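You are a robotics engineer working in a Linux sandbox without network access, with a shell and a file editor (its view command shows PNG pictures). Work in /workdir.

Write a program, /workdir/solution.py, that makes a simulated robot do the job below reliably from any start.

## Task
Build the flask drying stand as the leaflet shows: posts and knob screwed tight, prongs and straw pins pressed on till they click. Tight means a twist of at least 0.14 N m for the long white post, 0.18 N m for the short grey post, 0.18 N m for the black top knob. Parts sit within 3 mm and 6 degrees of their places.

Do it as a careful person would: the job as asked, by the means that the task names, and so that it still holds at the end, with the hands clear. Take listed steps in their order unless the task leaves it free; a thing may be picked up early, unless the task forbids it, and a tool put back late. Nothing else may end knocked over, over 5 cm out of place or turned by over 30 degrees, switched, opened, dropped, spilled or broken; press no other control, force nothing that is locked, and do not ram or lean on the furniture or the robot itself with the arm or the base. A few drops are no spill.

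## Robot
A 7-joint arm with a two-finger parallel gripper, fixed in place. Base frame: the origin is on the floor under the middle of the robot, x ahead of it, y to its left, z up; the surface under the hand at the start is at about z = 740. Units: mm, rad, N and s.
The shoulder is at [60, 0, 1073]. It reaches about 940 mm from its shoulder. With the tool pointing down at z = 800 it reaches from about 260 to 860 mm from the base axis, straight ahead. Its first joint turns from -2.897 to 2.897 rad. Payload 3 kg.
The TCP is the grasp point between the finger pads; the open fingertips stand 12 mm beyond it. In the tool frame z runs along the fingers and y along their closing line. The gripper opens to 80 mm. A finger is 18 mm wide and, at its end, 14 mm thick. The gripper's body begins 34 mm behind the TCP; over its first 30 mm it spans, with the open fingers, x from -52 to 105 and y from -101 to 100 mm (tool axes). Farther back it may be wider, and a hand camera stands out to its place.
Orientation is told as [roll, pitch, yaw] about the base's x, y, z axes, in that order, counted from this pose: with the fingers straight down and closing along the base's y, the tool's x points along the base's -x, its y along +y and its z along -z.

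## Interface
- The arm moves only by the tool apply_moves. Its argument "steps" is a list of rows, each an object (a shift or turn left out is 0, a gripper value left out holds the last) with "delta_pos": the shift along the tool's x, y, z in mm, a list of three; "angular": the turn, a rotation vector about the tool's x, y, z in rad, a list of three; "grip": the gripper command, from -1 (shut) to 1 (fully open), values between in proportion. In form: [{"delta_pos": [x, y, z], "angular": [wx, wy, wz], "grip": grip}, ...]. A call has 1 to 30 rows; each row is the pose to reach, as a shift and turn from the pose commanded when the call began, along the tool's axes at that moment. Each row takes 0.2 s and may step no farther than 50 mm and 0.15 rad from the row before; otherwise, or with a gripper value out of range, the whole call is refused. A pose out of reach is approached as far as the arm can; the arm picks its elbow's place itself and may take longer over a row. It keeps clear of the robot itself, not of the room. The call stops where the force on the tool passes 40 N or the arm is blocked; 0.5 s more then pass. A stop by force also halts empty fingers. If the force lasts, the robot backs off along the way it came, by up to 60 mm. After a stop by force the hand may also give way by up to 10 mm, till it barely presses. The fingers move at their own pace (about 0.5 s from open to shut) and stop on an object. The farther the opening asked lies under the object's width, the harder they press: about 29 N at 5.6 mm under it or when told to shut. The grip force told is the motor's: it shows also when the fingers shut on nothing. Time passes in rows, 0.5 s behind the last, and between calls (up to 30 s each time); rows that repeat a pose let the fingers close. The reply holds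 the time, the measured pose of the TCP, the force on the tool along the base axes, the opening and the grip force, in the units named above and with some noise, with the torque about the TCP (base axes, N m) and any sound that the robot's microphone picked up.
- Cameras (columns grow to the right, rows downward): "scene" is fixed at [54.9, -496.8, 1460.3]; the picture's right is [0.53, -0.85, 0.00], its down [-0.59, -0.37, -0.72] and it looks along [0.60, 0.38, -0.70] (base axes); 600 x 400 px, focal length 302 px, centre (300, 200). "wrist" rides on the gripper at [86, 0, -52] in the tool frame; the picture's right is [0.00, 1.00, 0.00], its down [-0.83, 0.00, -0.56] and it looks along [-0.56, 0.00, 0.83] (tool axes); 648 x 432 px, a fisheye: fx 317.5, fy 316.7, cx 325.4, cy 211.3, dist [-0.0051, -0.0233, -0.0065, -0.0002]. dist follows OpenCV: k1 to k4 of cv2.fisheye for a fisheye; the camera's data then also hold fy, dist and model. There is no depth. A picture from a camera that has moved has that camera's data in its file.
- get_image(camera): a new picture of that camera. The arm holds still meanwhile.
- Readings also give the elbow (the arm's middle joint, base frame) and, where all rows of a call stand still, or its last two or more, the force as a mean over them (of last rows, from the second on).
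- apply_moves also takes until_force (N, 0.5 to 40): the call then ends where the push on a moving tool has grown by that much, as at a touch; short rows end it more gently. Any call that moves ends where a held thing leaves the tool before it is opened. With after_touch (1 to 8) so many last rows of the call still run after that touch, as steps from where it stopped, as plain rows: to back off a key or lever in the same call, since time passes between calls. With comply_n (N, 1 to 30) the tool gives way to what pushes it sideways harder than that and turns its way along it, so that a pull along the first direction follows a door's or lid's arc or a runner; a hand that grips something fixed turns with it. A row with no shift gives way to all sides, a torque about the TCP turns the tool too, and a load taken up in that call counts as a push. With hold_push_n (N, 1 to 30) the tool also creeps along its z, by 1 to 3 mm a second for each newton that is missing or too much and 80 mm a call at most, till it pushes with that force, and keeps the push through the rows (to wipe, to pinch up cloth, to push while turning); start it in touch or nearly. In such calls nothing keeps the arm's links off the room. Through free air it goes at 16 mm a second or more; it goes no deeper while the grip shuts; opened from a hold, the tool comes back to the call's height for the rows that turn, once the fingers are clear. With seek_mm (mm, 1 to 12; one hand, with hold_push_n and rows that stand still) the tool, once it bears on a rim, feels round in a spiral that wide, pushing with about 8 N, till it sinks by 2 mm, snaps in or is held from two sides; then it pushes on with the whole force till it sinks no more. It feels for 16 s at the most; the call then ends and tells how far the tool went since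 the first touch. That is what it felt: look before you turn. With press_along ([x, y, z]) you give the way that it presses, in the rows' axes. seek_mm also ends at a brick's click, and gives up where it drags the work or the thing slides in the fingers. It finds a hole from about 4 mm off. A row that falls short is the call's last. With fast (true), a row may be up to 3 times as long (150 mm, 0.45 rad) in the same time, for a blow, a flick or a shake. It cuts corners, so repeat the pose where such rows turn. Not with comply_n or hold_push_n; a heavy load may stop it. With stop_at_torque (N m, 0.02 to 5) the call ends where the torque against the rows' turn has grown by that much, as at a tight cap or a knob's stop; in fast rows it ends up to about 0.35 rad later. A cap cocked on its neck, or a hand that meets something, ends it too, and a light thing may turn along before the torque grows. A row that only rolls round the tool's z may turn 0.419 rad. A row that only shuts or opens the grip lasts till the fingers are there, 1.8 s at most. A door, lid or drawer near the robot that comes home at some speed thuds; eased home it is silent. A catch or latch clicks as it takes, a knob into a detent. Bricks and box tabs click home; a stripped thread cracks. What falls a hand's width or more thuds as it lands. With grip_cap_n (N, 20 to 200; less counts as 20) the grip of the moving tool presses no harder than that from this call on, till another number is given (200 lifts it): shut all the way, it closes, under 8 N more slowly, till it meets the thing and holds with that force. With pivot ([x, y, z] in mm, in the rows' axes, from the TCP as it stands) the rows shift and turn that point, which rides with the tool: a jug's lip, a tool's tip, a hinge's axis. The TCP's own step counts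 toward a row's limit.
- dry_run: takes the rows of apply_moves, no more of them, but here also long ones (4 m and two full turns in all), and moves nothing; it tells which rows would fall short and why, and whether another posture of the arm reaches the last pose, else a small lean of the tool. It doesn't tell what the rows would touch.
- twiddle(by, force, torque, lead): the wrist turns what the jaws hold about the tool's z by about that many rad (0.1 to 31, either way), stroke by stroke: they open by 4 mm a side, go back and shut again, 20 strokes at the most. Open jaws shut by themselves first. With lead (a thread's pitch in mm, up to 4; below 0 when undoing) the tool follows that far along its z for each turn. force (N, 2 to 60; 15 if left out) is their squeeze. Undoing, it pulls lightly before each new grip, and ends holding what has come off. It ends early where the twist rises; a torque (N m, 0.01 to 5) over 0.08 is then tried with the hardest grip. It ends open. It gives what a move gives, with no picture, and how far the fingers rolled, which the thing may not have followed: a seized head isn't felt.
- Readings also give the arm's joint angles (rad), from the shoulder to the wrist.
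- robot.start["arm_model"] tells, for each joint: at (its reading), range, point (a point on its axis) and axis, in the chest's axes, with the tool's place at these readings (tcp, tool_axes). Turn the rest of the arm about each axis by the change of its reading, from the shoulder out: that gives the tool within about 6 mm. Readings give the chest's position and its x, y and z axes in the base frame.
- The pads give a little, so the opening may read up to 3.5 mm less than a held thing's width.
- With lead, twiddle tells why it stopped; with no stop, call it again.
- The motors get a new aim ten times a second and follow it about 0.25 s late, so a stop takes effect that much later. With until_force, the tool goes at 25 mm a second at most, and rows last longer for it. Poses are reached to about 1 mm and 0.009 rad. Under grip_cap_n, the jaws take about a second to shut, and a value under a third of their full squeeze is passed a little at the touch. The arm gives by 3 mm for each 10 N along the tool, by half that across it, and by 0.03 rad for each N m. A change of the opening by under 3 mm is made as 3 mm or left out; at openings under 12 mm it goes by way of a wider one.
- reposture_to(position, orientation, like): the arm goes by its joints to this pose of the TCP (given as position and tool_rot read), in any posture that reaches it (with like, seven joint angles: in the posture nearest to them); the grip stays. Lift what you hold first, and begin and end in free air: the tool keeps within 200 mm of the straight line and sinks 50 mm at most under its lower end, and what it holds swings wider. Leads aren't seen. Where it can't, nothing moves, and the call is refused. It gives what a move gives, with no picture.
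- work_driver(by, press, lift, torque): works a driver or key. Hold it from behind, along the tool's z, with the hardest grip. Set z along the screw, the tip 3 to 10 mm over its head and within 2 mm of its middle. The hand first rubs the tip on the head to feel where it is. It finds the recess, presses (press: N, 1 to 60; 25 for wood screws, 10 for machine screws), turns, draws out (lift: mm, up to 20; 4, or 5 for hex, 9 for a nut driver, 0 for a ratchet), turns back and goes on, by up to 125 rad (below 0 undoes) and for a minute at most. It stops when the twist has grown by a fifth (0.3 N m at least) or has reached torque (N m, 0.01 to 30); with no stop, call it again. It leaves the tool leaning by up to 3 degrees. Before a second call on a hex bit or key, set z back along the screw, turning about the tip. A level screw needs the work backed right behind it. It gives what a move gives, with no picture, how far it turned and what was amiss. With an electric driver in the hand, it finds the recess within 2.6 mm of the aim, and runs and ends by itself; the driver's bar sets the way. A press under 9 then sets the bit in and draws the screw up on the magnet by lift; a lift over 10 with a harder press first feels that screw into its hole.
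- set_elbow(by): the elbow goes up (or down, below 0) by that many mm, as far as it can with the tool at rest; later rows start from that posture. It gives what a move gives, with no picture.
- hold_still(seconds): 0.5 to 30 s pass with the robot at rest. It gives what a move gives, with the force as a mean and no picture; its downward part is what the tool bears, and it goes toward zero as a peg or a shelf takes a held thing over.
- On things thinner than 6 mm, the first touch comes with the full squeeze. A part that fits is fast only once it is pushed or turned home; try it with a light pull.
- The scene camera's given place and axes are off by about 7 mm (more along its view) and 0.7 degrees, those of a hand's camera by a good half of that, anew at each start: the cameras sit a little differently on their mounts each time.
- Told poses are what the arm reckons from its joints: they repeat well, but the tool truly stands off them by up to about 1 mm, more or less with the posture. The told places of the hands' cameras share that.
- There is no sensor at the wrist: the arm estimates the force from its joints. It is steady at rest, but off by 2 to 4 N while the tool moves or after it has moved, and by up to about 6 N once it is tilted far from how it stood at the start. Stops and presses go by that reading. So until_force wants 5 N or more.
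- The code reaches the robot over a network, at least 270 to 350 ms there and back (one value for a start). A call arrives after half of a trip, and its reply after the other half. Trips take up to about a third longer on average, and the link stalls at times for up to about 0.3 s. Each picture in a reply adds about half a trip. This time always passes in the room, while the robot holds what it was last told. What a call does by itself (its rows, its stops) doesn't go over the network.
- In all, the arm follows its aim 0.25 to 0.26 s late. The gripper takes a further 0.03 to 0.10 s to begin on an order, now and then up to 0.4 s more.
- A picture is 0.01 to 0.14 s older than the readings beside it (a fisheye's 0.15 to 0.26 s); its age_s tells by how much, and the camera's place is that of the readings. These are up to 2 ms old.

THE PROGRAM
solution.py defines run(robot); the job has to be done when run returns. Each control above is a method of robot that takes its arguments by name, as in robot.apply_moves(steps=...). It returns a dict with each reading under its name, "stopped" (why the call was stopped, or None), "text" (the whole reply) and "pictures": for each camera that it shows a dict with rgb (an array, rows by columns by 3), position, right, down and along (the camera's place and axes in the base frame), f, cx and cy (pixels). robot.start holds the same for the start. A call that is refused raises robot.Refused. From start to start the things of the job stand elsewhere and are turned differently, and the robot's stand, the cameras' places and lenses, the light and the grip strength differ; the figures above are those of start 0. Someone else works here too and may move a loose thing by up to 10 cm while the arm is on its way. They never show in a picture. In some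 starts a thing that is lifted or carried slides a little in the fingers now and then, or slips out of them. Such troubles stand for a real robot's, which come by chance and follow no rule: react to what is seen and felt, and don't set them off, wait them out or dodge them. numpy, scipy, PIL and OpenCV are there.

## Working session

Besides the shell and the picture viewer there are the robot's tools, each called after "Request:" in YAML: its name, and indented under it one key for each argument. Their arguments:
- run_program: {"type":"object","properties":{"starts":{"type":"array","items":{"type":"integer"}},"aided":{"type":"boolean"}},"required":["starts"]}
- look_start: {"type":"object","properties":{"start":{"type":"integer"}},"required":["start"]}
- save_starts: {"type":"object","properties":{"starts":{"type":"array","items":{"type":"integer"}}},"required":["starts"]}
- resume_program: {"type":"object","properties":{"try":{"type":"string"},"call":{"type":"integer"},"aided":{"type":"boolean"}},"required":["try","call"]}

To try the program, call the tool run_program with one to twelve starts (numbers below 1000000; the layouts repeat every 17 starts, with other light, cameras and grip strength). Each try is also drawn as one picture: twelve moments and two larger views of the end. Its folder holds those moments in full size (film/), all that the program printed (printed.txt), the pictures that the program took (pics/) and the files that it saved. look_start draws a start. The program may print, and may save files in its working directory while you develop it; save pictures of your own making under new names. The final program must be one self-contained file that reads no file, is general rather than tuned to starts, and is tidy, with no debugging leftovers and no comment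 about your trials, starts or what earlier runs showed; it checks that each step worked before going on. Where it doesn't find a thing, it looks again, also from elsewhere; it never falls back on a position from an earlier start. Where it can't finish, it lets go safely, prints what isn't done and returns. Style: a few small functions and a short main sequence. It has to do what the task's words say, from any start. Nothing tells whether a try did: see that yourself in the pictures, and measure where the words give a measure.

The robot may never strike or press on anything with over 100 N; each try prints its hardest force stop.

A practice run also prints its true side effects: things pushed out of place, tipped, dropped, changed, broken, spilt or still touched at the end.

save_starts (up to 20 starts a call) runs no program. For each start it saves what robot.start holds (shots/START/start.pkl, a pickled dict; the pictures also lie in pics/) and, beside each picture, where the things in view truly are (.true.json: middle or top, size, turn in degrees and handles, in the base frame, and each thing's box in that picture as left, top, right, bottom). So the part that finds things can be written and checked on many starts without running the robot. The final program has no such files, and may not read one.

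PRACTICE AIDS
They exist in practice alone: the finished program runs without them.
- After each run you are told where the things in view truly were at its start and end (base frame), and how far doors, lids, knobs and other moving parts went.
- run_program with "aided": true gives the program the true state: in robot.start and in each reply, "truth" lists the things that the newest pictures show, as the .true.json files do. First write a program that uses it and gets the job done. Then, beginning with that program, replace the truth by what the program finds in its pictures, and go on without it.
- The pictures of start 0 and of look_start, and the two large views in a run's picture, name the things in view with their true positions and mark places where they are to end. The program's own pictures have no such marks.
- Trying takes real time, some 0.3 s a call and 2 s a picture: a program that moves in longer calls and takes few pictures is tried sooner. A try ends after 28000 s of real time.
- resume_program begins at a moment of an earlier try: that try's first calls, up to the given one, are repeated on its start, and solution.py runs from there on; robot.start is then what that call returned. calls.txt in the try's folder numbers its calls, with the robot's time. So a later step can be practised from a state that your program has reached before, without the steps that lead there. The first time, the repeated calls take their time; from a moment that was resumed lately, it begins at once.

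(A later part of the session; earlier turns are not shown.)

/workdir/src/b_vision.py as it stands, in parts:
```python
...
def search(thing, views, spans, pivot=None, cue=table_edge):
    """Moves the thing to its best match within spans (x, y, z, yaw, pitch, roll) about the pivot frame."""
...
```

```bash
cd /workdir; cat src/a_shapes.py
```

```text
"""Builds the flask drying stand from its loose parts, guided by the wrist camera and by feel.

Lengths are in mm, angles in rad. A tool pose is (x, y, z, yaw, pitch); a frame is a 4 x 4 matrix.
"""
from dataclasses import dataclass, field
from functools import cached_property, lru_cache
from itertools import product

import cv2
import numpy as np
from scipy import ndimage
from scipy.optimize import least_squares, linear_sum_assignment
from scipy.spatial import ConvexHull, cKDTree
from scipy.spatial.transform import Rotation

TABLE = 740.0
SHOULDER = np.array([60.0, 0.0, 1073.0])
FINGERS_DOWN = np.diag([-1.0, 1.0, -1.0, 1.0])


class Trouble(Exception):
    """Something did not go as planned."""


# ---------------------------------------------------------------- frames

def frames(rows):
    """One frame for each row of (x, y, z, yaw, pitch) or (x, y, z, yaw, pitch, roll)."""
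    result = np.tile(np.eye(4), (len(rows), 1, 1))
    result[:, :3, :3] = Rotation.from_euler("ZYX"[:rows.shape[1] - 3], rows[:, 3:]).as_matrix()
    result[:, :3, 3] = rows[:, :3]
    return result


def frame(x=0.0, y=0.0, z=0.0, yaw=0.0, pitch=0.0, roll=0.0):
    return frames(np.array([[x, y, z, yaw, pitch, roll]], float))[0]


def tool_frame(pose):
    return frame(*pose) @ FINGERS_DOWN


def apply(matrix, points):
    """Moves points by a frame, or by each of a stack of frames."""
    shift = matrix[:3, 3] if matrix.ndim == 2 else matrix[:, None, :3, 3]
    return np.asarray(points) @ matrix[..., :3, :3].swapaxes(-1, -2) + shift


def heading(matrix):
    return np.arctan2(matrix[1, 0], matrix[0, 0])


def wrap(angle, period=2 * np.pi):
    return (angle + period / 2) % period - period / 2


def grid(*axes):
    return np.stack(np.meshgrid(*axes, indexing="ij"), -1).reshape(-1, len(axes)).astype(float)


# ---------------------------------------------------------------- shapes, as convex pieces

def lathe(*profile):
    """A piece turned about z from (radius, height) pairs."""
    turn = np.linspace(0, 2 * np.pi, 32, endpoint=False)
    return np.vstack([np.c_[r * np.cos(turn), r * np.sin(turn), np.full(32, z)] for r, z in profile])


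def slab(xs, ys, zs, rounding=0.0):
    corners = grid((xs[0] + rounding, xs[1] - rounding), (ys[0] + rounding, ys[1] - rounding), zs)
    return (corners[:, None] + lathe((rounding, 0))[::2]).reshape(-1, 3) if rounding else corners


def wire(start, end, radius):
    ball = np.array([d for d in product((-1, 0, 1), repeat=3) if any(d)])
    ball = radius * ball / np.linalg.norm(ball, axis=1)[:, None]
    return np.vstack([ball + start, ball + end])


def thrice(piece):
    return [apply(frame(yaw=k * 2 * np.pi / 3), piece) for k in range(3)]


def skin(pieces, spacing):
    """Points all over the surface of the pieces."""
    found = []
    for piece in pieces:
        planes = ConvexHull(piece).equations
        points = grid(*[np.linspace(a, b, int((b - a) / spacing) + 2) for a, b in zip(piece.min(0), piece.max(0))])
        outside = points @ planes[:, :3].T + planes[:, 3]
        depth = outside.max(1)
        found.append((points - depth[:, None] * planes[outside.argmax(1), :3])[np.abs(depth) < spacing / 2])
    return np.vstack(found)


def fingers(opening):
    pad = slab((-9, 9), (0, 14), (-10, 12))
    knuckle = np.vstack([grid((-10, 10), (7, 16), (0,)), grid((-14, 14), (10, 44), (-28, -45))])
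    return [(piece + [0, opening / 2, 0]) * [1, side, 1] for piece in (pad, knuckle) for side in (-1, 1)]


PALM = slab((-34, 34), (-103, 103), (-50, -33))
HOUSING = [slab((-33, 33), (-102, 102), (-130, -33.5)), lathe((52, -130), (52, -250)),
           np.vstack([slab((-55, -25), (-51, 51), (-45,)), slab((-61, -25), (-51, 51), (-110, -62))]),
           np.vstack([slab((25, 100), (-21, 21), (-49,)), slab((25, 120), (-21, 21), (-125, -75))])]


@dataclass(eq=False)
class Kind:
    name: str
    colour: str
    body: list                                    # pieces whose outline shows well
    faint: list = field(default_factory=list)     # pieces that are hard to see, such as chrome
    marks: list = field(default_factory=list)     # flat dark patches
    period: float = 0.0                           # turn after which it looks the same; 0 if round
    grip: tuple = (0.0, 0.0, 0.0)                 # where the fingers take it
    width: float = 0.0                            # its thickness there
    upright: object = None                        # for a fallen part: the part as a Thing in this frame

    @cached_property
    def radius(self):
        return np.abs(self.body[0][:, 1]).max()

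    @cached_property
    def skin(self):
        return skin(self.body + self.faint, 6)


def post(shoulder):
    return dict(body=[lathe((14, 0), (14, 13), (11, 17.5)), lathe((11, 14), (11, shoulder - 0.5))],
                faint=[lathe((4, shoulder), (4, shoulder + 32))], grip=(0, 0, shoulder + 1), width=22)


STUDS = [(40, 0), (-58, 56), (-58, -56), (45, 112), (45, -112), (-45, 112), (-45, -112)]
BASE = Kind("base", "light", [slab((-84.8, 84.8), (-149.8, 149.8), (3.2, 37), 6.3)],
            [lathe((4, 38), (4, 51)) + [*stud, 0] for stud in STUDS] + [lathe((28, 38), (28, 50)) + [-50, 0, 0]],
            marks=[slab((-17.8, 16), (y - 1.05, y + 1.05), (37.9,)) for y in range(-54, 55, 9)], period=2 * np.pi)
PADS = Kind("open finger pads", "black", [slab((-7.5, 7.5), ys, (-7.2, 9.4)) for ys in ((-50.05, -39.7), (39.7, 50.05))])
LEAFLET = Kind("leaflet", "light", [np.vstack([slab((0, 1), (-211, 211), (0,)), slab((135, 136), (-211, 211), (267,))])],
               [np.vstack([slab((8, 200), (-208, 208), (0,)), slab((138, 139), (-208, 208), (262,))])], period=2 * np.pi)
TRAY = Kind("drip tray", "light",
            [np.vstack([slab((-55.7, 55), (-61, 61), (17.1,), 8.2), slab((-53.3, 53.3), (-59.4, 59.4), (2.3,), 8.2)]),
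             slab((-80.1, -54), (-14.9, 14.9), (1.5, 19.3), 1)], period=2 * np.pi, grip=(-68, 0, 17), width=30)
LONG_POST = Kind("long white post", "light", **post(78))
GREY_POST = Kind("short grey post", "grey", **post(52))
DISH = Kind("lid dish", "green", [lathe((44.3, 0.8), (48, 9.5)), lathe((13, 0), (13, 20))], marks=[lathe((4.4, 20))],
            grip=(0, 0, 17), width=26)
HANGER = Kind("seal hanger", "light", [lathe((13, 0), (13, 20))] + thrice(wire((-13, 0, 3), (-40.5, 0, 3), 1.8))
              + thrice(wire((-40.5, 0, 3), (-48.5, 0, 16.6), 1.8)), marks=[lathe((4.4, 20))], period=2 * np.pi / 3,
              grip=(0, 0, 20.5), width=26)
KNOB = Kind("top knob", "black", [lathe((15.4, 0), (16, 16.2), (12, 21))], grip=(0, 0, 15), width=32)
CUP = Kind("brush cup", "green", [lathe((23, 0), (23, 71.5))], grip=(0, 0, 60), width=46)
PIN = Kind("straw pin", "orange", [lathe((11, 0), (11.4, 15), (3, 20))], [lathe((2, 20), (2, 100))],
           grip=(0, 0, 85), width=4)
PRONG = Kind("flask prong", "light", [lathe((15.1, 0), (15.2, 12.3), (7, 18))],
             [lathe((6, 18), (6, 127)), lathe((4, 127), (4, 139))], grip=(0, 0, 118), width=12)
TIP = Kind("prong tip", "lime", [lathe((9.6, 0.7), (10.2, 5), (10.3, 16.6), (6.3, 22.7), (3.4, 24.2))],
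           grip=(0, 0, 14), width=21)
PARTS = (TRAY, DISH, TIP, PIN, LONG_POST, HANGER, PRONG, KNOB, GREY_POST, CUP)    # the easiest to see first

# Each colour against the table, as log red/green, log blue/green and log brightness.
COLOURS = {"light": (0.15, -0.11, 0.3), "grey": (0.11, -0.07, -0.48), "black": (0.12, -0.08, -1.3),
           "green": (-0.11, -0.32, -0.15), "lime": (-0.27, -1.05, 0), "orange": (0.8, -0.7, -0.3), "shadow": (0, 0, -0.15)}


@dataclass(eq=False)
class Thing:
    kind: Kind
    frame: np.ndarray

    @property
    def at(self):
        return self.frame[:3, 3]

    def pieces(self):
        return [apply(self.frame, piece) for piece in self.kind.body + self.kind.faint]

    def as_part(self):
        """The same thing, described as the part that it is even if it has fallen over."""
        upright = self.kind.upright
        return Thing(upright.kind, self.frame @ upright.frame) if upright else self


def fallen(kind, slope, grip):
    """The part lying on its side with its top toward -x, to be taken so far from its foot."""
    part = Thing(kind, frame(pitch=-np.pi / 2 - slope) @ frame(z=-np.vstack(kind.body)[:, 2].mean()))
    part.at[2] -= np.vstack(part.pieces())[:, 2].min()
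    return Kind(kind.name, kind.colour, part.pieces(), period=2 * np.pi, grip=tuple(apply(part.frame, (0, 0, grip))),
                width=kind.width, upright=part)


FALLEN = {kind: fallen(kind, slope, grip) for kind, slope, grip in [
    (LONG_POST, 0.047, 45), (GREY_POST, 0.078, 42), (KNOB, 0, 11), (CUP, 0, 48), (PIN, 0.11, 42), (PRONG, 0.08, 55), (TIP, 0, 12)]}
```

```bash
cd /workdir; f=runs/029_start41/log.txt; grep -n "apply\|set_e" $f | awk '{print}' | sed -E 's/ +/ /g' | python -c "
import sys,re
prev=None
for l in sys.stdin:
    m=re.search(r'j \[([^\]]*)\]',l)
    j=[float(x) for x in m.group(1).split()]
    if prev is None or abs(j[0]-prev)>0.2: print(l.strip()[:170]); prev=j[0]
" | head -60
```

```text
1:[ 1 p 0 t 0.9] apply 1 [ 412.3 255.6 1019. ] [0. 0. 0.] F [0. 0. 0.] Tz 0.0 w 80.0 j [0.01 0. 0.9 0.63]
4:[ 4 p 1 t 6.0] apply 9 [ 519.3 -0.8 1080.1] [0. 0.3 0. ] F [ 2. -0. 1.] Tz -0.03 w 80.0 j [-0.29 -0.02 1.42 0.01]
6:[ 6 p 2 t 9.3] apply 9 [ 499.6 -330.1 1079.9] [0. 0.3 0. ] F [ 2. -1. 1.] Tz 0.01 w 80.0 j [-0.57 -0.08 1.42 -0.61]
10:[ 10 p 4 t 15.1] apply 9 [ 680.2 -0.1 1080.1] [ 0. 0. -0.] F [ 1. -1. 2.] Tz 0.11 w 80.0 j [-0.35 0.08 1.17 -0.05]
18:[ 18 p 8 t 33.6] apply 22 [ 724.7 -122.3 970.3] [ 0. 0.15 -1.4 ] F [ 3. -2. -0.] Tz 0.12 w 80.0 j [-0.62 0.52 1.17 0.91]
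29:[ 27 p 10 t 50.6] apply 14 [ 500. 330. 1080.9] [0. 0.3 0. ] F [ 2. -1. -0.] Tz 0.03 w 80.0 j [-0.1 0.18 1.43 0.53]
31:[ 29 p 11 t 53.8] apply 9 [ 520. -0.8 1081. ] [0.01 0.3 0. ] F [2. 0. 1.] Tz 0.1 w 80.0 j [-0.35 -0.02 1.43 0.02]
33:[ 31 p 12 t 57.2] apply 9 [ 499.3 -331.1 1081.1] [0.01 0.3 0. ] F [ 2. -2. 1.] Tz 0.02 w 80.0 j [-0.63 -0.07 1.42 -0.62]
37:[ 35 p 14 t 62.9] apply 9 [ 679.8 1.3 1081.1] [-0. -0. -0.] F [ 2. -2. 1.] Tz 0.01 w 80.0 j [-0.39 0.09 1.16 -0.06]
84:[ 55 p 19 t 128.8] apply 13 [ 536.7 -143.3 874.6] [ 0. 0. -0.12] F [ 1. -3. 2.] Tz 0.01 w 38.7 j [-0.66 0.28 0.56 -0.38]
91:[ 60 p 21 t 134.9] apply 4 [ 536.3 -143.4 767. ] [ 0. 0. -0.12] F [ 0. -2. 1.] Tz 0.2 w 38.7 j [-0.4 0.58 0.37 -0.59]
114:[ 76 p 24 t 163.1] apply 3 [388.9 135. 758.4] [-0. 0. 1.24] F [ 1. -2. 2.] Tz 0.19 w 48.0 j [-0.14 0.73 0.07 -1.4 ]
119:[ 79 p 24 t 170.7] apply 17 [ 508.8 -119.7 891.3] [0. 0. 0.] F [ 0. -2. -0.] Tz 0.07 w 29.4 j [-0.85 0.17 0.56 -0.38]
123:[ 81 p 25 t 174.2] apply 10 [ 508.2 -119.6 768.5] [0. 0. 0.01] F [ 1. -3. 1.] Tz 0.17 w 29.4 j [-0.48 0.71 0.34 -0.78]
140:[ 91 p 27 t 195.8] apply 17 [ 413.3 -431.3 939.8] [ 0. 0. -0.88] F [ 1. -3. 1.] Tz 0.01 w 40.3 j [-1.01 0.44 0.83 -0.3 ]
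141:[ 92 p 27 t 197.7] set_e 0 {'by': 100} [ 412.9 -431.6 940.2] [ 0. 0. -0.89] F [ 1. -2. 1.] Tz 0.1 w 40.3 j [-0.42 0.13 0.78 -0.09]
153:[ 100 p 29 t 211.5] apply 18 [ 764.1 -119. 899.1] [ 0.01 0. -0.17] F [ 1. -3. 1.] Tz -0.03 w 20.5 j [-0.08 0.07 0.95 -0.04]
171:[ 111 p 31 t 228.0] apply 8 [ 764.1 -119.3 861.2] [ 0. -0. 3.] F [ 1. -2. 1.] Tz 0.09 w 39.7 j [ 0.49 -0.44 0.95 -2.93]
174:[ 114 p 31 t 233.9] apply 12 {'stop_at_torque': 0.25} [ 765.2 -118.7 861. ] [-0. 0. -1.7] F [-4. -1. 0.] Tz -0.02 w 20.5 j [-0.35 0.31 0.92 1.37]
176:[ 116 p 31 t 238.4] apply 12 [ 765.7 -118.9 860.9] [ 0. -0.01 2.87] F [ 1. -1. 1.] Tz -0.02 w 39.7 j [ 0.47 -0.43 0.95 -2.81]
179:[ 119 p 31 t 245.9] apply 12 {'stop_at_torque': 0.25} [ 765.2 -118.5 860.1] [ 0. 0. -1.84] F [0. 1. 1.] Tz -0.01 w 20.5 j [-0.37 0.33 0.92 1.49]
181:[ 121 p 31 t 250.4] apply 12 [ 765.2 -119.8 859.8] [0. 0. 2.86] F [ 0. -2. 0.] Tz -0.05 w 39.7 j [ 0.47 -0.43 0.94 -2.79]
184:[ 124 p 31 t 257.0] apply 12 {'stop_at_torque': 0.25} [ 765.1 -118.5 859.1] [ 0. 0. -1.85] F [0. 1. 0.] Tz 0.03 w 20.5 j [-0.36 0.33 0.92 1.5 ]
186:[ 126 p 31 t 261.6] apply 12 [ 765.4 -119.5 859.2] [ 0. -0.01 2.86] F [ 0. -1. -1.] Tz -0.03 w 39.7 j [ 0.48 -0.43 0.95 -2.8 ]
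189:[ 129 p 31 t 269.6] apply 12 {'stop_at_torque': 0.25} [ 765.1 -118. 858.3] [ 0. 0. -1.73] F [-1. -1. 1.] Tz 0.08 w 20.5 j [-0.34 0.31 0.91 1.39] stopped in row 12: th
191:[ 131 p 31 t 274.5] apply 12 [ 764.8 -117.9 858.4] [-0. -0. 2.87] F [ 1. -1. 0.] Tz 0.04 w 39.4 j [ 0.48 -0.44 0.94 -2.81]
225:[ 162 p 32 t 317.5] apply 22 [ 439.6 -250.3 937.2] [-0. 0. -0.13] F [ 2. -1. 1.] Tz 0.05 w 43.5 j [ 0.07 0. 0.67 -0.46]
253:[ 179 p 36 t 348.1] apply 4 [ 764.9 -119.1 930.8] [ 0. 0. -0.17] F [ 2. -2. 0.] Tz 0.01 w 43.5 j [ 0.28 -0.2 1.03 0.12]
259:[ 182 p 37 t 354.0] apply 14 [ 744.8 -314.2 913.4] [ 0. 0. -1.31] F [ 0. -2. 2.] Tz 0.13 w 39.7 j [ 0.02 -0.01 1.08 0.88]
271:[ 190 p 39 t 367.6] apply 17 [ 765.2 -119.6 971.4] [ 0. 0.01 -0.17] F [-0. -2. -0.] Tz -0.03 w 20.5 j [ 0.28 -0.18 1.11 0.1 ]
288:[ 200 p 41 t 383.1] apply 9 [ 765.3 -119.5 933.2] [ 0. 0. -3.14] F [ 2. -2. 1.] Tz 0.06 w 39.4 j [ 0.79 -0.62 1.13 -3. ]
291:[ 203 p 41 t 389.0] apply 12 {'stop_at_torque': 0.25} [ 765.3 -119. 932. ] [ 0. 0.01 -1.56] F [-2. 2. 0.] Tz 0.09 w 20.8 j [0. 0.01 1.01 1.4 ]
293:[ 205 p 41 t 393.6] apply 12 [ 764.9 -119.8 932.8] [0. 0. 3.04] F [ 1. -3. -0.] Tz 0.05 w 40.0 j [ 0.79 -0.62 1.12 -2.88]
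296:[ 208 p 41 t 399.4] apply 12 {'stop_at_torque': 0.25} [ 765.1 -118.8 931.2] [ 0. 0. -1.67] F [1. 4. 2.] Tz 0.04 w 20.5 j [0.01 0. 1.01 1.5 ]
298:[ 210 p 41 t 404.0] apply 12 [ 765.2 -120.2 931.7] [-0. 0. 3.04] F [ 1. -2. 1.] Tz -0.05 w 40.3 j [ 0.79 -0.62 1.12 -2.89]
301:[ 213 p 41 t 409.8] apply 12 {'stop_at_torque': 0.25} [ 765. -119.2 930.7] [-0. -0. -1.67] F [ 2. -0. 1.] Tz -0.01 w 20.5 j [ 0.01 -0.01 1.01 1.5 ]
303:[ 215 p 41 t 414.4] apply 12 [ 764.7 -120.1 930.9] [0. 0. 3.05] F [ 2. -1. 1.] Tz -0.01 w 39.7 j [ 0.78 -0.62 1.12 -2.9 ]
306:[ 218 p 41 t 421.0] apply 12 {'stop_at_torque': 0.25} [ 765.2 -119.2 929.7] [-0. 0. -1.66] F [-2. 0. 3.] Tz 0.11 w 20.5 j [-0.01 0.01 1.01 1.48]
308:[ 220 p 41 t 425.5] apply 12 [ 765.5 -119.9 929.6] [-0. -0. 3.03] F [1. 0. 2.] Tz 0.07 w 39.4 j [ 0.78 -0.61 1.12 -2.89]
335:[ 244 p 42 t 459.7] apply 17 [ 557.3 -385.1 881.4] [0.01 0. 2.48] F [ 2. -0. 1.] Tz 0.06 w 43.8 j [ 0.58 -0.43 0.8 -2.87]
350:[ 252 p 44 t 474.6] apply 21 [ 502.5 329.8 1080.8] [-0. 0.3 -0. ] F [ 2. -0. 0.] Tz 0.13 w 80.0 j [1.66 0.71 1.67 0.15]
352:[ 254 p 45 t 477.8] apply 9 [ 518.8 -0.7 1081.1] [ 0. 0.3 -0. ] F [ 0. -2. -0.] Tz 0.11 w 80.0 j [ 1.31 0.4 1.51 -0.36]
354:[ 256 p 46 t 481.1] apply 9 [ 497.7 -330.7 1080.9] [ 0. 0.3 -0. ] F [ 2. -1. 1.] Tz 0.03 w 80.0 j [ 1.84 0.19 1.43 -0.82]
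382:[ 266 p 50 t 528.9] apply 4 [ 604.7 -349.2 881.3] [-0. 0. 2.04] F [ 2. -2. 2.] Tz -0.03 w 43.8 j [ 2.11 0.89 1.02 -3.13]
395:[ 275 p 52 t 544.5] apply 22 [ 739.5 -157.2 1010.3] [-0. 0. 0.15] F [ 1. -2. 2.] Tz -0.01 w 24.6 j [ 1.69 1.11 1.52 -0.9 ]
```

```bash
cd /workdir; sed -n 330,425p runs/029_start41/log.txt | sed -E 's/ +/ /g' | cut -c1-175; cat runs/029_start41/printed.txt; ls runs/029_start41; sed -n 244,256p runs/029_start41/calls.txt | cut -c1-200
```

```text
[ 242 p 42 t 453.1] pic
[ 242 p 42 t 453.1] > carry_out (4, 'seal hanger')
[ 242 p 42 t 453.1] > fetch 
[ 242 p 42 t 453.1] > pick_up ('seal hanger', array([ 559.4 , -386.86, 740. ]), (0, 0), array([ 559.4 , -386.86, 760.5 , 2.48, 0. ]), array([ 764.23, -119.2 , 948.5 , 0.21, 0.
[ 243 p 42 t 455.4] apply 1 [ 764.5 -118.8 984.2] [-0. -0.01 2.23] F [ 0. -2. -0.] Tz 0.1 w 43.8 j [ 0.63 -0.41 1.17 -2.19] 
[ 244 p 42 t 459.7] apply 17 [ 557.3 -385.1 881.4] [0.01 0. 2.48] F [ 2. -0. 1.] Tz 0.06 w 43.8 j [ 0.58 -0.43 0.8 -2.87] 
[ 245 p 43 t 459.7] pic
[ 245 p 43 t 459.7] < target [ 559.33 -386.71 740. ] 0.205
[ 246 p 43 t 462.6] apply 5 [ 559.9 -387.2 806.6] [0.01 0. 2.48] F [ 2. -2. 1.] Tz 0.13 w 43.8 j [ 0.49 -0.52 0.69 -2.81] 
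[ 247 p 44 t 462.6] pic
[ 247 p 44 t 462.6] ! confirm the seal hanger is not where it was
[ 247 p 44 t 462.6] ! pick_up the seal hanger is not where it was
[ 247 p 44 t 462.6] ! fetch the seal hanger is not where it was
[ 247 p 44 t 462.6] ! carry_out the seal hanger is not where it was
[ 247 p 44 t 462.6] > recover 
[ 248 p 44 t 464.5] apply 1 [ 559.8 -387.2 806.6] [0.01 0. 2.48] F [ 2. -2. 1.] Tz 0.14 w 61.8 j [ 0.49 -0.52 0.69 -2.81] 
[ 249 p 44 t 466.2] apply 4 [ 560.3 -387.3 861.9] [0.01 0. 2.48] F [ 1. -1. -0.] Tz 0.0 w 61.8 j [ 0.55 -0.45 0.77 -2.85] 
[ 249 p 44 t 466.2] > take_stock 
[ 250 p 44 t 468.2] apply 6 [ 561.3 -388.1 1061.6] [0. 0. 2.47] F [ 1. -0. 1.] Tz 0.11 w 61.8 j [ 0.66 -0.22 1.15 -2.99] 
[ 251 p 44 t 469.5] apply 1 [ 561.3 -388.1 1061.1] [ 0. -0. 2.47] F [ 2. -0. 1.] Tz 0.13 w 80.0 j [ 0.66 -0.22 1.15 -2.99] 
[ 252 p 44 t 474.6] apply 21 [ 502.5 329.8 1080.8] [-0. 0.3 -0. ] F [ 2. -0. 0.] Tz 0.13 w 80.0 j [1.66 0.71 1.67 0.15] 
[ 253 p 45 t 474.6] pic
[ 254 p 45 t 477.8] apply 9 [ 518.8 -0.7 1081.1] [ 0. 0.3 -0. ] F [ 0. -2. -0.] Tz 0.11 w 80.0 j [ 1.31 0.4 1.51 -0.36] 
[ 255 p 46 t 477.8] pic
[ 256 p 46 t 481.1] apply 9 [ 497.7 -330.7 1080.9] [ 0. 0.3 -0. ] F [ 2. -1. 1.] Tz 0.03 w 80.0 j [ 1.84 0.19 1.43 -0.82] 
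[ 257 p 47 t 481.1] pic
[ 258 p 47 t 483.5] apply 5 [ 661.4 -331. 1081.3] [ 0. 0.01 -0.01] F [ 0. -3. 1.] Tz 0.14 w 80.0 j [ 2.02 0.65 1.41 -0.84] 
[ 259 p 48 t 483.5] pic
[ 260 p 48 t 487.0] apply 9 [ 680.8 0.4 1081.1] [-0. 0. -0.] F [ 3. -2. -0.] Tz 0.06 w 80.0 j [ 1.83 0.58 1.3 -0.36] 
[ 261 p 49 t 487.0] pic
[ 262 p 49 t 490.2] apply 9 [ 662.3 330. 1080.7] [-0. 0. -0.] F [ 1. -2. 2.] Tz 0.11 w 80.0 j [1.98 0.69 1.43 0.14] 
[ 263 p 50 t 490.2] pic
[ 263 p 50 t 490.2] < base [ 724.97 -118.85 740. ] 0.0016740535010503908 leaflet [ 873.52 -144.99 740. ] mount [ 0.55 -0.79 4.72 -0. 0. 0. ] [0. 0. 0.89]
[ 263 p 50 t 490.2] < prong tip [624.52 292.11 740. ] 0.0
[ 263 p 50 t 490.2] < prong tip [798.42 183.09 740. ] 0.0
[ 263 p 50 t 490.2] < prong tip [480.01 52.34 740. ] 0.0
[ 263 p 50 t 490.2] < prong tip [ 480.2 -221.79 740. ] 0.0
[ 263 p 50 t 490.2] < straw pin [588.09 94.69 740. ] 0.0
[ 263 p 50 t 490.2] < straw pin [665.25 125.67 740. ] 0.0
[ 263 p 50 t 490.2] < seal hanger [ 604.58 -349.64 740. ] 0.21
[ 263 p 50 t 490.2] < flask prong [941.44 191.75 740. ] 0.0
[ 263 p 50 t 490.2] < flask prong [ 613.7 -511.24 740. ] 0.0
[ 263 p 50 t 490.2] < flask prong [ 808.95 -438.74 740. ] 0.0
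[ 263 p 50 t 490.2] < flask prong [699.81 241.64 740. ] 0.0
[ 263 p 50 t 490.2] < top knob [ 522.5 -533.01 740. ] 0.0
[ 263 p 50 t 490.2] < brush cup [813.74 272.53 740. ] 0.0
[ 263 p 50 t 490.2] > stand_up 
[ 263 p 50 t 490.2] > carry_out (4, 'seal hanger')
[ 263 p 50 t 490.2] > fetch 
[ 263 p 50 t 490.2] > pick_up ('seal hanger', array([ 604.58, -349.64, 740. ]), (0, 0), array([ 604.58, -349.64, 760.5 , 2.05, 0. ]), array([ 764.97, -118.78, 948.5 , -0.22, 0
[ 264 p 50 t 522.0] apply 1 [ 662.3 329.9 1080.7] [-0. 0. -0.] F [ 1. -2. 2.] Tz 0.12 w 43.8 j [1.98 0.69 1.43 0.14] 
[ 265 p 50 t 527.3] apply 22 [ 601.6 -349.5 1001.3] [-0. 0. 2.04] F [ 2. -2. 1.] Tz 0.15 w 43.8 j [ 2. 0.68 1.18 -3.02] 
[ 266 p 50 t 528.9] apply 4 [ 604.7 -349.2 881.3] [-0. 0. 2.04] F [ 2. -2. 2.] Tz -0.03 w 43.8 j [ 2.11 0.89 1.02 -3.13] 
[ 267 p 50 t 530.1] set_e 0 {'by': 100} [ 604.8 -349.1 881.4] [-0. 0. 2.04] F [ 2. -2. 2.] Tz -0.03 w 43.8 j [ 2.11 0.89 1.02 -3.12] 
[ 268 p 51 t 530.1] pic
[ 268 p 51 t 530.1] < target [ 604.23 -349.16 740. ] 0.207
[ 269 p 51 t 532.6] apply 5 [ 603.7 -349.3 806.4] [-0. 0. 2.04] F [ 2. -3. 1.] Tz 0.09 w 43.8 j [ 2.14 1.07 0.99 -3.2 ] 
[ 270 p 52 t 532.6] pic
[ 270 p 52 t 532.6] < target [ 603.69 -348.53 740. ] 0.206
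[ 271 p 52 t 534.9] apply 4 [ 603.3 -348.8 773.9] [-0. 0. 2.04] F [ 1. -1. 1.] Tz 0.18 w 43.8 j [ 2.14 1.16 0.99 -3.23] 
[ 272 p 52 t 536.4] apply 3 [ 603.8 -348.1 761.5] [-0. 0. 2.04] F [ 2. -1. 1.] Tz 0.14 w 43.8 j [ 2.14 1.19 0.99 -3.24] 
[ 273 p 52 t 537.7] apply 1 [ 603.8 -348.1 761.5] [-0. 0. 2.04] F [ 2. -1. 1.] Tz 0.14 w 24.6 j [ 2.14 1.19 0.99 -3.24] 
[ 274 p 52 t 539.1] apply 3 [ 604.1 -348.2 776.9] [-0. 0. 2.04] F [ 2. -1. -0.] Tz -0.03 w 24.6 j [ 2.12 1.18 1. -3.24] 
[ 274 p 52 t 539.1] < fetch -0.22145286418987697 [ 0.29 0.06 20.61]
[ 274 p 52 t 539.1] > line_up 
[ 275 p 52 t 544.5] apply 22 [ 739.5 -157.2 1010.3] [-0. 0. 0.15] F [ 1. -2. 2.] Tz -0.01 w 24.6 j [ 1.69 1.11 1.52 -0.9 ] 
[ 276 p 52 t 546.6] apply 6 [ 765.3 -119.2 1010.4] [-0. 0.01 -0.23] F [ 1. -2. 1.] Tz 0.07 w 24.6 j [ 1.68 1.16 1.57 -0.43] 
[ 277 p 53 t 546.6] pic
[ 277 p 53 t 546.6] > see_held 
[ 277 p 53 t 546.6] < see_held True [ 0.06 -0.28 20.6 ]
[ 278 p 53 t 548.8] apply 3 [ 765.3 -119.3 985.7] [-0. 0.01 -0.23] F [ 2. -1. -0.] Tz 0.12 w 24.6 j [ 1.7 1.18 1.54 -0.44] 
[ 279 p 54 t 548.8] pic
[ 279 p 54 t 548.8] > see_held 
[ 279 p 54 t 548.8] < see_held True [-0.08 0.02 20.6 ]
[ 280 p 54 t 550.9] apply 2 [ 765.3 -119.4 985.5] [-0. 0.01 -0.21] F [ 2. -2. -1.] Tz 0.12 w 24.6 j [ 1.7 1.18 1.53 -0.46] 
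[ 280 p 54 t 550.9] < line_up [ 765.26 -118.66 948.6 -0.2 0. ] [-0.08 0.02 20.6 ]
[ 280 p 54 t 550.9] < base [ 725.3 -118.62 740. ] -0.0007
[ 280 p 54 t 550.9] > engage 
[ 281 p 54 t 556.2] apply 22 {'until_force': 10} [ 766.3 -119.1 952.2] [-0. 0. -0.21] F [ 6. -4. 4.] Tz 0.11 w 24.6 j [ 1.74 1.2 1.48 -0.47] 
[ 282 p 54 t 557.4] apply 2 {'until_force': 10} [ 766.2 -119. 949.5] [-0. 0. -0.21] F [ 9. -2. 5.] Tz 0.18 w 24.6 j [ 1.74 1.21 1.48 -0.47] 
[ 283 p 54 t 559.2] apply 1 [ 766.3 -119.2 949.4] [-0. 0. -0.21] F [ 1. -2. 2.] Tz 0.16 w 43.5 j [ 1.74 1.21 1.48 -0.47] 
[ 284 p 54 t 560.9] apply 4 [ 764.2 -119.5 1001.5] [-0. 0. -0.21] F [ 1. -2. 1.] Tz 0.04 w 43.5 j [ 1.7 1.16 1.54 -0.46] 
[ 285 p 55 t 560.9] pic
[ 285 p 55 t 560.9] > carry_out (5, 'top knob')
[ 285 p 55 t 560.9] > fetch 
[ 285 p 55 t 560.9] > pick_up ('top knob', array([ 522.5 , -533.01, 740. ]), (0, 0), array([ 522.5 , -533.01, 755. , 0.02, 0. ]), array([ 765.3 , -118.65, 963. , 0.01, 0. ]), 
[ 286 p 55 t 563.1] apply 1 [ 764.2 -119.5 1001.5] [-0. 0. -0.21] F [ 1. -2. 1.] Tz 0.1 w 49.6 j [ 1.7 1.16 1.54 -0.45] 
[ 287 p 55 t 566.4] apply 19 [ 586. -421.8 1002.1] [-0. -0. -0.04] F [ 1. -1. 1.] Tz 0.18 w 49.6 j [ 1.56 1.24 1.58 -1.22] 
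[ 288 p 55 t 567.4] apply 5 [ 584.9 -422.8 1001.5] [-0. -0. -0.04] F [ 1. -0. 0.] Tz 0.12 w 49.6 j [ 1.58 1.23 1.57 -1.22] 
[ 288 p 55 t 567.4] ! pick_up the arm does not reach that far
[ 288 p 55 t 567.4] ! fetch the arm does not reach that far
[ 288 p 55 t 567.4] ! carry_out the arm does not reach that far
[ 288 p 55 t 567.4] > recover 
[ 289 p 55 t 568.9] apply 1 [ 585.1 -422.6 1001.3] [-0. -0. -0.04] F [ 1. -0. 0.] Tz 0.12 w 67.5 j [ 1.58 1.23 1.57 -1.22] 
[ 290 p 55 t 570.0] apply 4 [ 586.3 -421.5 1010.1] [-0. -0. -0.04] F [ 1. -2. 1.] Tz 0.02 w 67.5 j [ 1.57 1.22 1.58 -1.21] 
[ 291 p 55 t 571.0] apply 3 [ 586.5 -420.4 1022.6] [-0. -0. -0.04] F [ 2. -1. 1.] Tz 0.05 w 67.5 j [ 1.62 1.13 1.54 -1.2 ] 
Setback: the seal hanger is not where it was.
Setback: the arm does not reach that far.
Setback: the arm does not reach that far.
Setback: the arm does not reach that far.
Setback: the arm does not reach that far.
Setback: the arm does not reach that far.
Setback: the arm does not reach that far.
Setback: the arm does not reach that far.
Setback: the arm does not reach that far.
Not done: top knob, brush cup, straw pin, straw pin, flask prong, flask prong, flask prong, flask prong, prong tip, prong tip, prong tip, prong tip.
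calls.txt
film
film.png
log.txt
pics
printed.txt
snaps.pkl
solution.py
244 459.7 s apply_moves
245 460.1 s get_image
246 462.6 s apply_moves
247 462.9 s get_image
248 464.5 s apply_moves
249 466.2 s apply_moves
250 468.2 s apply_moves
251 469.5 s apply_moves
252 474.6 s apply_moves
253 475.0 s get_image
254 477.8 s apply_moves
255 478.2 s get_image
256 481.1 s apply_moves
```

```bash
cd /workdir; python - <<'E'
import re,glob
for f in sorted(glob.glob('runs/02[59]_*/log.txt')):
    ctx='';mx={};prev=0;big=(0,'')
    for l in open(f):
        m=re.search(r'\] > (\w+)',l)
        if m: ctx=m.group(1)
        m=re.search(r' j \[([^\]]*)\]',l)
        if m:
            j=float(m.group(1).split()[0])
            k='stock' if ctx=='take_stock' else 'other'
            if abs(j)>abs(mx.get(k,(0,))[0]): mx[k]=(j,l[1:5])
            prev=j
    print(f[5:16],mx, sum('set_e' in l for l in open(f)))
E
```

```text
025_start18 {'other': (-0.63, ' 121'), 'stock': (-0.36, '  31')} 1
025_start19 {'other': (0.86, ' 445'), 'stock': (-0.59, '  31')} 1
025_start20 {'other': (1.03, ' 446'), 'stock': (1.31, ' 430')} 3
025_start21 {'other': (0.78, ' 274'), 'stock': (-0.38, '  31')} 0
025_start23 {'other': (-0.77, '  71'), 'stock': (-0.8, '  31')} 3
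025_start24 {'other': (-1.0, '  97'), 'stock': (-0.55, '  52')} 1
025_start25 {'other': (-1.45, '  66'), 'stock': (-0.83, '  31')} 2
025_start26 {'other': (0.98, ' 210'), 'stock': (-0.72, '  31')} 3
025_start27 {'other': (-0.92, ' 657'), 'stock': (0.37, ' 483')} 2
025_start28 {'other': (-0.81, '  51'), 'stock': (-0.75, '  31')} 0
029_start29 {'other': (-0.86, '  71'), 'stock': (-0.91, '  31')} 2
029_start30 {'other': (-0.71, ' 483'), 'stock': (-0.48, '  31')} 0
029_start31 {'other': (1.07, ' 330'), 'stock': (-0.41, '  31')} 3
029_start32 {'other': (0.97, ' 288'), 'stock': (-0.68, '  66')} 0
029_start33 {'other': (-0.95, '  40'), 'stock': (-0.85, '  31')} 2
029_start35 {'other': (0.66, ' 241'), 'stock': (-0.32, '  31')} 0
029_start36 {'other': (0.96, ' 475'), 'stock': (-0.83, '  31')} 1
029_start37 {'other': (0.9, ' 237'), 'stock': (-0.37, '  31')} 1
029_start38 {'other': (-0.97, ' 181'), 'stock': (-1.03, ' 164')} 2
029_start39 {'other': (-2.85, ' 667'), 'stock': (-2.24, ' 605')} 25
029_start41 {'other': (2.14, ' 269'), 'stock': (2.02, ' 258')} 3
029_start51 {'other': (-0.8, '   1'), 'stock': (-0.85, '  31')} 4
```

```bash
cd /workdir; cat runs/029_start39/printed.txt; grep -n "apply\|set_e\|> take_stock" runs/029_start39/log.txt | sed -E 's/ +/ /g' | python -c "
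import sys,re
prev=None;L=[l for l in sys.stdin]
for i,l in enumerate(L):
    m=re.search(r'j \[([^\]]*)\]',l)
    if not m: continue
    j=[float(x) for x in m.group(1).split()]
    if abs(j[0])>1.2: print(''.join(x[:150]+'\n' for x in map(str.strip,L[i-9:i+14]))); break
"; tmp/before 029_start39 "sticks" 26; tmp/before 025_start25 "\[  66" 5
```

```text
Setback: the lid dish sticks on its way down.
Setback: the flask prong slid in the fingers.
The stand is built.
93:[ 62 p 21 t 147.8] apply 1 [ 847.5 -176.6 859.3] [-0. 0.08 2.4 ] F [-1. 0. -1.] Tz -0.01 w 10.9 j [-0.24 0.2 1.1 -2.67]
94:[ 63 p 21 t 149.3] apply 3 [ 847.3 -176.7 874.7] [-0. 0.08 2.4 ] F [ 0. 2. -3.] Tz -0.11 w 10.9 j [-0.3 0.25 1.12 -2.69]
96:[ 64 p 21 t 154.8] apply 22 [ 688.3 -360.5 939.9] [0. 0.08 0.05] F [-0. 0. -2.] Tz 0.08 w 10.9 j [-0.73 0.52 1.24 -0.81]
97:[ 65 p 21 t 156.9] apply 6 [ 671.9 -380.1 889.1] [-0. 0.08 -0.2 ] F [ 0. 1. -2.] Tz 0.05 w 10.9 j [-0.72 0.58 1.17 -0.63]
101:[ 67 p 22 t 158.9] apply 3 [ 672. -380. 874.1] [-0. 0.08 -0.21] F [ 1. -0. -2.] Tz -0.02 w 10.9 j [-0.71 0.59 1.15 -0.63]
102:[ 68 p 22 t 161.7] apply 10 {'until_force': 10} [ 672.4 -379.9 859.3] [ 0. 0.08 -0.21] F [1. 1. 1.] Tz 0.04 w 10.9 j [-0.72 0.62 1.13 -0.64]
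103:[ 69 p 22 t 163.1] apply 1 [ 672.4 -380.1 858.2] [ 0. 0.08 -0.21] F [ 1. 1. -1.] Tz 0.16 w 30.0 j [-0.72 0.62 1.13 -0.64]
104:[ 70 p 22 t 164.9] apply 5 [ 672.2 -380. 905.8] [ 0. 0.08 -0.21] F [ 1. 1. -2.] Tz 0.18 w 30.0 j [-0.74 0.58 1.2 -0.62]
106:[ 71 p 22 t 166.7] apply 1 [ 672.5 -379.8 905.6] [ 0. 0.08 -0.21] F [ 1. 1. -2.] Tz 0.06 w 49.9 j [-0.74 0.58 1.2 -0.62]
107:[ 72 p 22 t 171.1] apply 17 [502. -36.9 876.2] [ 0. 0. -1.66] F [ 1. 0. -2.] Tz 0.09 w 49.9 j [-1.37 0.77 0.65 1.03]
108:[ 73 p 22 t 172.6] set_e 0 {'by': 100} [502.1 -37.2 876.2] [ 0. 0. -1.65] F [ 2. -1. -2.] Tz 0.11 w 49.9 j [-1.21 0.38 0.52 1.3 ]
111:[ 75 p 23 t 175.1] apply 5 [501.1 -37.6 801.1] [ 0. 0. -1.65] F [ 0. 1. -2.] Tz 0.06 w 49.9 j [-0.76 0.79 0.41 1. ]
114:[ 77 p 24 t 177.5] apply 4 [501.8 -37.1 768. ] [ 0. 0. -1.65] F [ 1. 2. -1.] Tz 0.08 w 49.9 j [-0.62 0.92 0.37 0.9 ]
115:[ 78 p 24 t 178.7] apply 2 [502. -36.8 756.8] [ 0. 0. -1.65] F [ 0. 1. -2.] Tz 0.02 w 49.9 j [-0.58 0.96 0.36 0.87]
116:[ 79 p 24 t 180.4] apply 1 [501.9 -36.8 756.8] [ 0. 0. -1.65] F [ 0. 1. -2.] Tz 0.02 w 31.2 j [-0.58 0.96 0.36 0.87]
117:[ 80 p 24 t 181.8] apply 3 [501.3 -37.3 771.4] [ 0. 0. -1.65] F [-0. -0. -1.] Tz 0.06 w 31.2 j [-0.63 0.91 0.37 0.92]
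119:[ 81 p 24 t 187.6] apply 22 [383.9 219.9 876.5] [ 0. -0. 0.59] F [-1. -0. -4.] Tz 0.02 w 31.2 j [-1.24 -0.35 0.47 0.25]
120:[ 82 p 24 t 189.9] apply 5 [384. 220.5 786.5] [ 0. -0. 0.6] F [ 0. 1. -1.] Tz 0.04 w 31.2 j [-0.68 0.89 0.3 -0.64]
124:[ 84 p 25 t 192.0] apply 3 [383.3 220. 770.7] [ 0. -0. 0.6] F [1. 2. 0.] Tz -0.07 w 31.2 j [-0.59 0.98 0.28 -0.72]
125:[ 85 p 25 t 194.9] apply 10 {'until_force': 10} [383.4 220. 756.7] [ 0. -0. 0.6] F [-2. 2. 6.] Tz -0.03 w 31.2 j [-0.52 1.05 0.26 -0.78]
126:[ 86 p 25 t 196.6] apply 1 [383.3 219.9 756.6] [ 0. -0. 0.6] F [-1. 2. -1.] Tz 0.01 w 49.9 j [-0.52 1.05 0.26 -0.78]
127:[ 87 p 25 t 198.2] apply 4 [383.3 219.9 786. ] [ 0. -0. 0.6] F [-1. 0. -2.] Tz -0.19 w 49.9 j [-0.66 0.87 0.29 -0.64]
129:[ 88 p 25 t 199.9] apply 1 [383.5 219.8 785.9] [ 0. -0. 0.6] F [-1. 0. -2.] Tz -0.18 w 40.2 j [-0.66 0.87 0.29 -0.64]

[ 242 p 45 t 477.8] < target [ 523.04 -282.87 740. ] 0.0
[ 243 p 45 t 480.3] apply 5 [ 523.4 -282.9 803.6] [ 0. -0. -0.55] F [-2. 0. 0.] Tz -0.07 w 43.7 j [-2.62 -0.54 0.52 0.37] 
[ 244 p 46 t 480.3] pic
[ 244 p 46 t 480.3] < target [ 522.92 -282.97 740. ] 0.0
[ 245 p 46 t 482.6] apply 4 [ 523. -283.4 770.9] [ 0. -0. -0.55] F [ 1. 0. -2.] Tz -0.14 w 43.7 j [-2.61 -0.69 0.5 0.47] 
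[ 246 p 46 t 484.1] apply 3 [ 523.5 -283.3 759.1] [ 0. -0. -0.55] F [ 1. -0. -2.] Tz 0.02 w 43.7 j [-2.58 -0.77 0.5 0.52] 
[ 247 p 46 t 485.3] apply 1 [ 523.5 -283.2 759. ] [ 0. -0. -0.55] F [ 1. -0. -2.] Tz 0.03 w 25.0 j [-2.58 -0.77 0.5 0.52] 
[ 248 p 46 t 486.7] apply 3 [ 523.3 -282.8 773.7] [ 0. -0. -0.55] F [-0. 0. -3.] Tz 0.07 w 25.0 j [-2.55 -0.74 0.53 0.5 ] 
[ 248 p 46 t 486.7] < fetch -0.16758181822194038 [ 0.65 0. 17.54]
[ 248 p 46 t 486.7] > line_up 
[ 249 p 46 t 490.6] apply 15 [ 765. -120.3 936.4] [ 0. 0. -0.17] F [-0. -2. -3.] Tz 0.08 w 25.0 j [-2.33 -0.63 1.14 0.33] 
[ 250 p 47 t 490.6] pic
[ 250 p 47 t 490.6] > see_held 
[ 250 p 47 t 490.6] < see_held True [ 0.72 0.16 17.62]
[ 251 p 47 t 492.8] apply 3 [ 765.5 -118.7 912.1] [ 0. 0. -0.17] F [-1. -0. -1.] Tz -0.11 w 25.0 j [-2.34 -0.66 1.1 0.34] 
[ 252 p 48 t 492.8] pic
[ 252 p 48 t 492.8] > see_held 
[ 252 p 48 t 492.8] < see_held True [ 0.74 0.34 17.65]
[ 253 p 48 t 494.8] apply 2 [ 765.4 -118.6 911. ] [ 0. 0. -0.17] F [-1. 1. -2.] Tz -0.05 w 25.0 j [-2.34 -0.66 1.1 0.34] 
[ 253 p 48 t 494.8] < line_up [ 765.11 -119.03 873.65 -0.17 -0. ] [ 0.74 0.34 17.65]
[ 253 p 48 t 494.8] < base [ 724.47 -118.78 740. ] 0.0049
[ 253 p 48 t 494.8] > engage 
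[ 254 p 48 t 498.5] apply 22 {'until_force': 10} [ 765.4 -119.2 893.7] [ 0. 0. -0.17] F [-1. 1. 1.] Tz 0.21 w 25.0 j [-2.35 -0.68 1.08 0.35] TOUCH15 
[ 255 p 48 t 500.3] apply 13 {'until_force': 10} [ 765.7 -119.4 893.7] [ 0. 0. -0.17] F [-1. 1. -0.] Tz 0.14 w 25.0 j [-2.35 -0.68 1.08 0.35] TOUCH4 
[ 256 p 48 t 501.9] apply 4 {'hold_push_n': 10} [ 765.8 -119.6 882.2] [ 0. 0. -0.17] F [-4. -1. -2.] Tz -0.05 w 25.0 j [-2.36 -0.69 1.06 0.36] 
[ 257 p 48 t 502.9] apply 1 [ 765.5 -119.3 885.7] [ 0. 0. -0.17] F [-3. -2. -3.] Tz 0.12 w 25.0 j [-2.35 -0.69 1.07 0.36] 
[ 257 p 48 t 502.9] ! carry_out the lid dish sticks on its way down
[ 257 p 48 t 502.9] > recover 
[ 63 p 21 t 144.3] apply 1 [483.7 121.7 757.8] [0. 0. 2.76] F [ 0. 2. -1.] Tz 0.26 w 29.4 j [-0.61 0.99 0.37 -3.19] 
[ 64 p 21 t 145.8] apply 3 [483.2 122.4 773.1] [0. 0. 2.76] F [ 0. 1. -0.] Tz 0.06 w 29.4 j [-0.66 0.93 0.38 -3.14] 
[ 64 p 21 t 145.8] < fetch 0.001607388826562861 [-68. -0.16 16.91]
[ 64 p 21 t 145.8] > line_up 
[ 65 p 21 t 151.2] apply 22 [505.7 90.1 890.6] [-0. 0.01 0.51] F [-0. 1. -1.] Tz 0.01 w 29.4 j [-1.44 0.87 0.79 -0.92] 
[ 66 p 21 t 153.5] apply 7 [510.1 80.9 890.1] [-0.01 0.01 0. ] F [ 1. -0. 0.] Tz 0.12 w 29.4 j [-1.45 0.96 0.87 -0.49] 
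[ 67 p 22 t 153.5] pic
```

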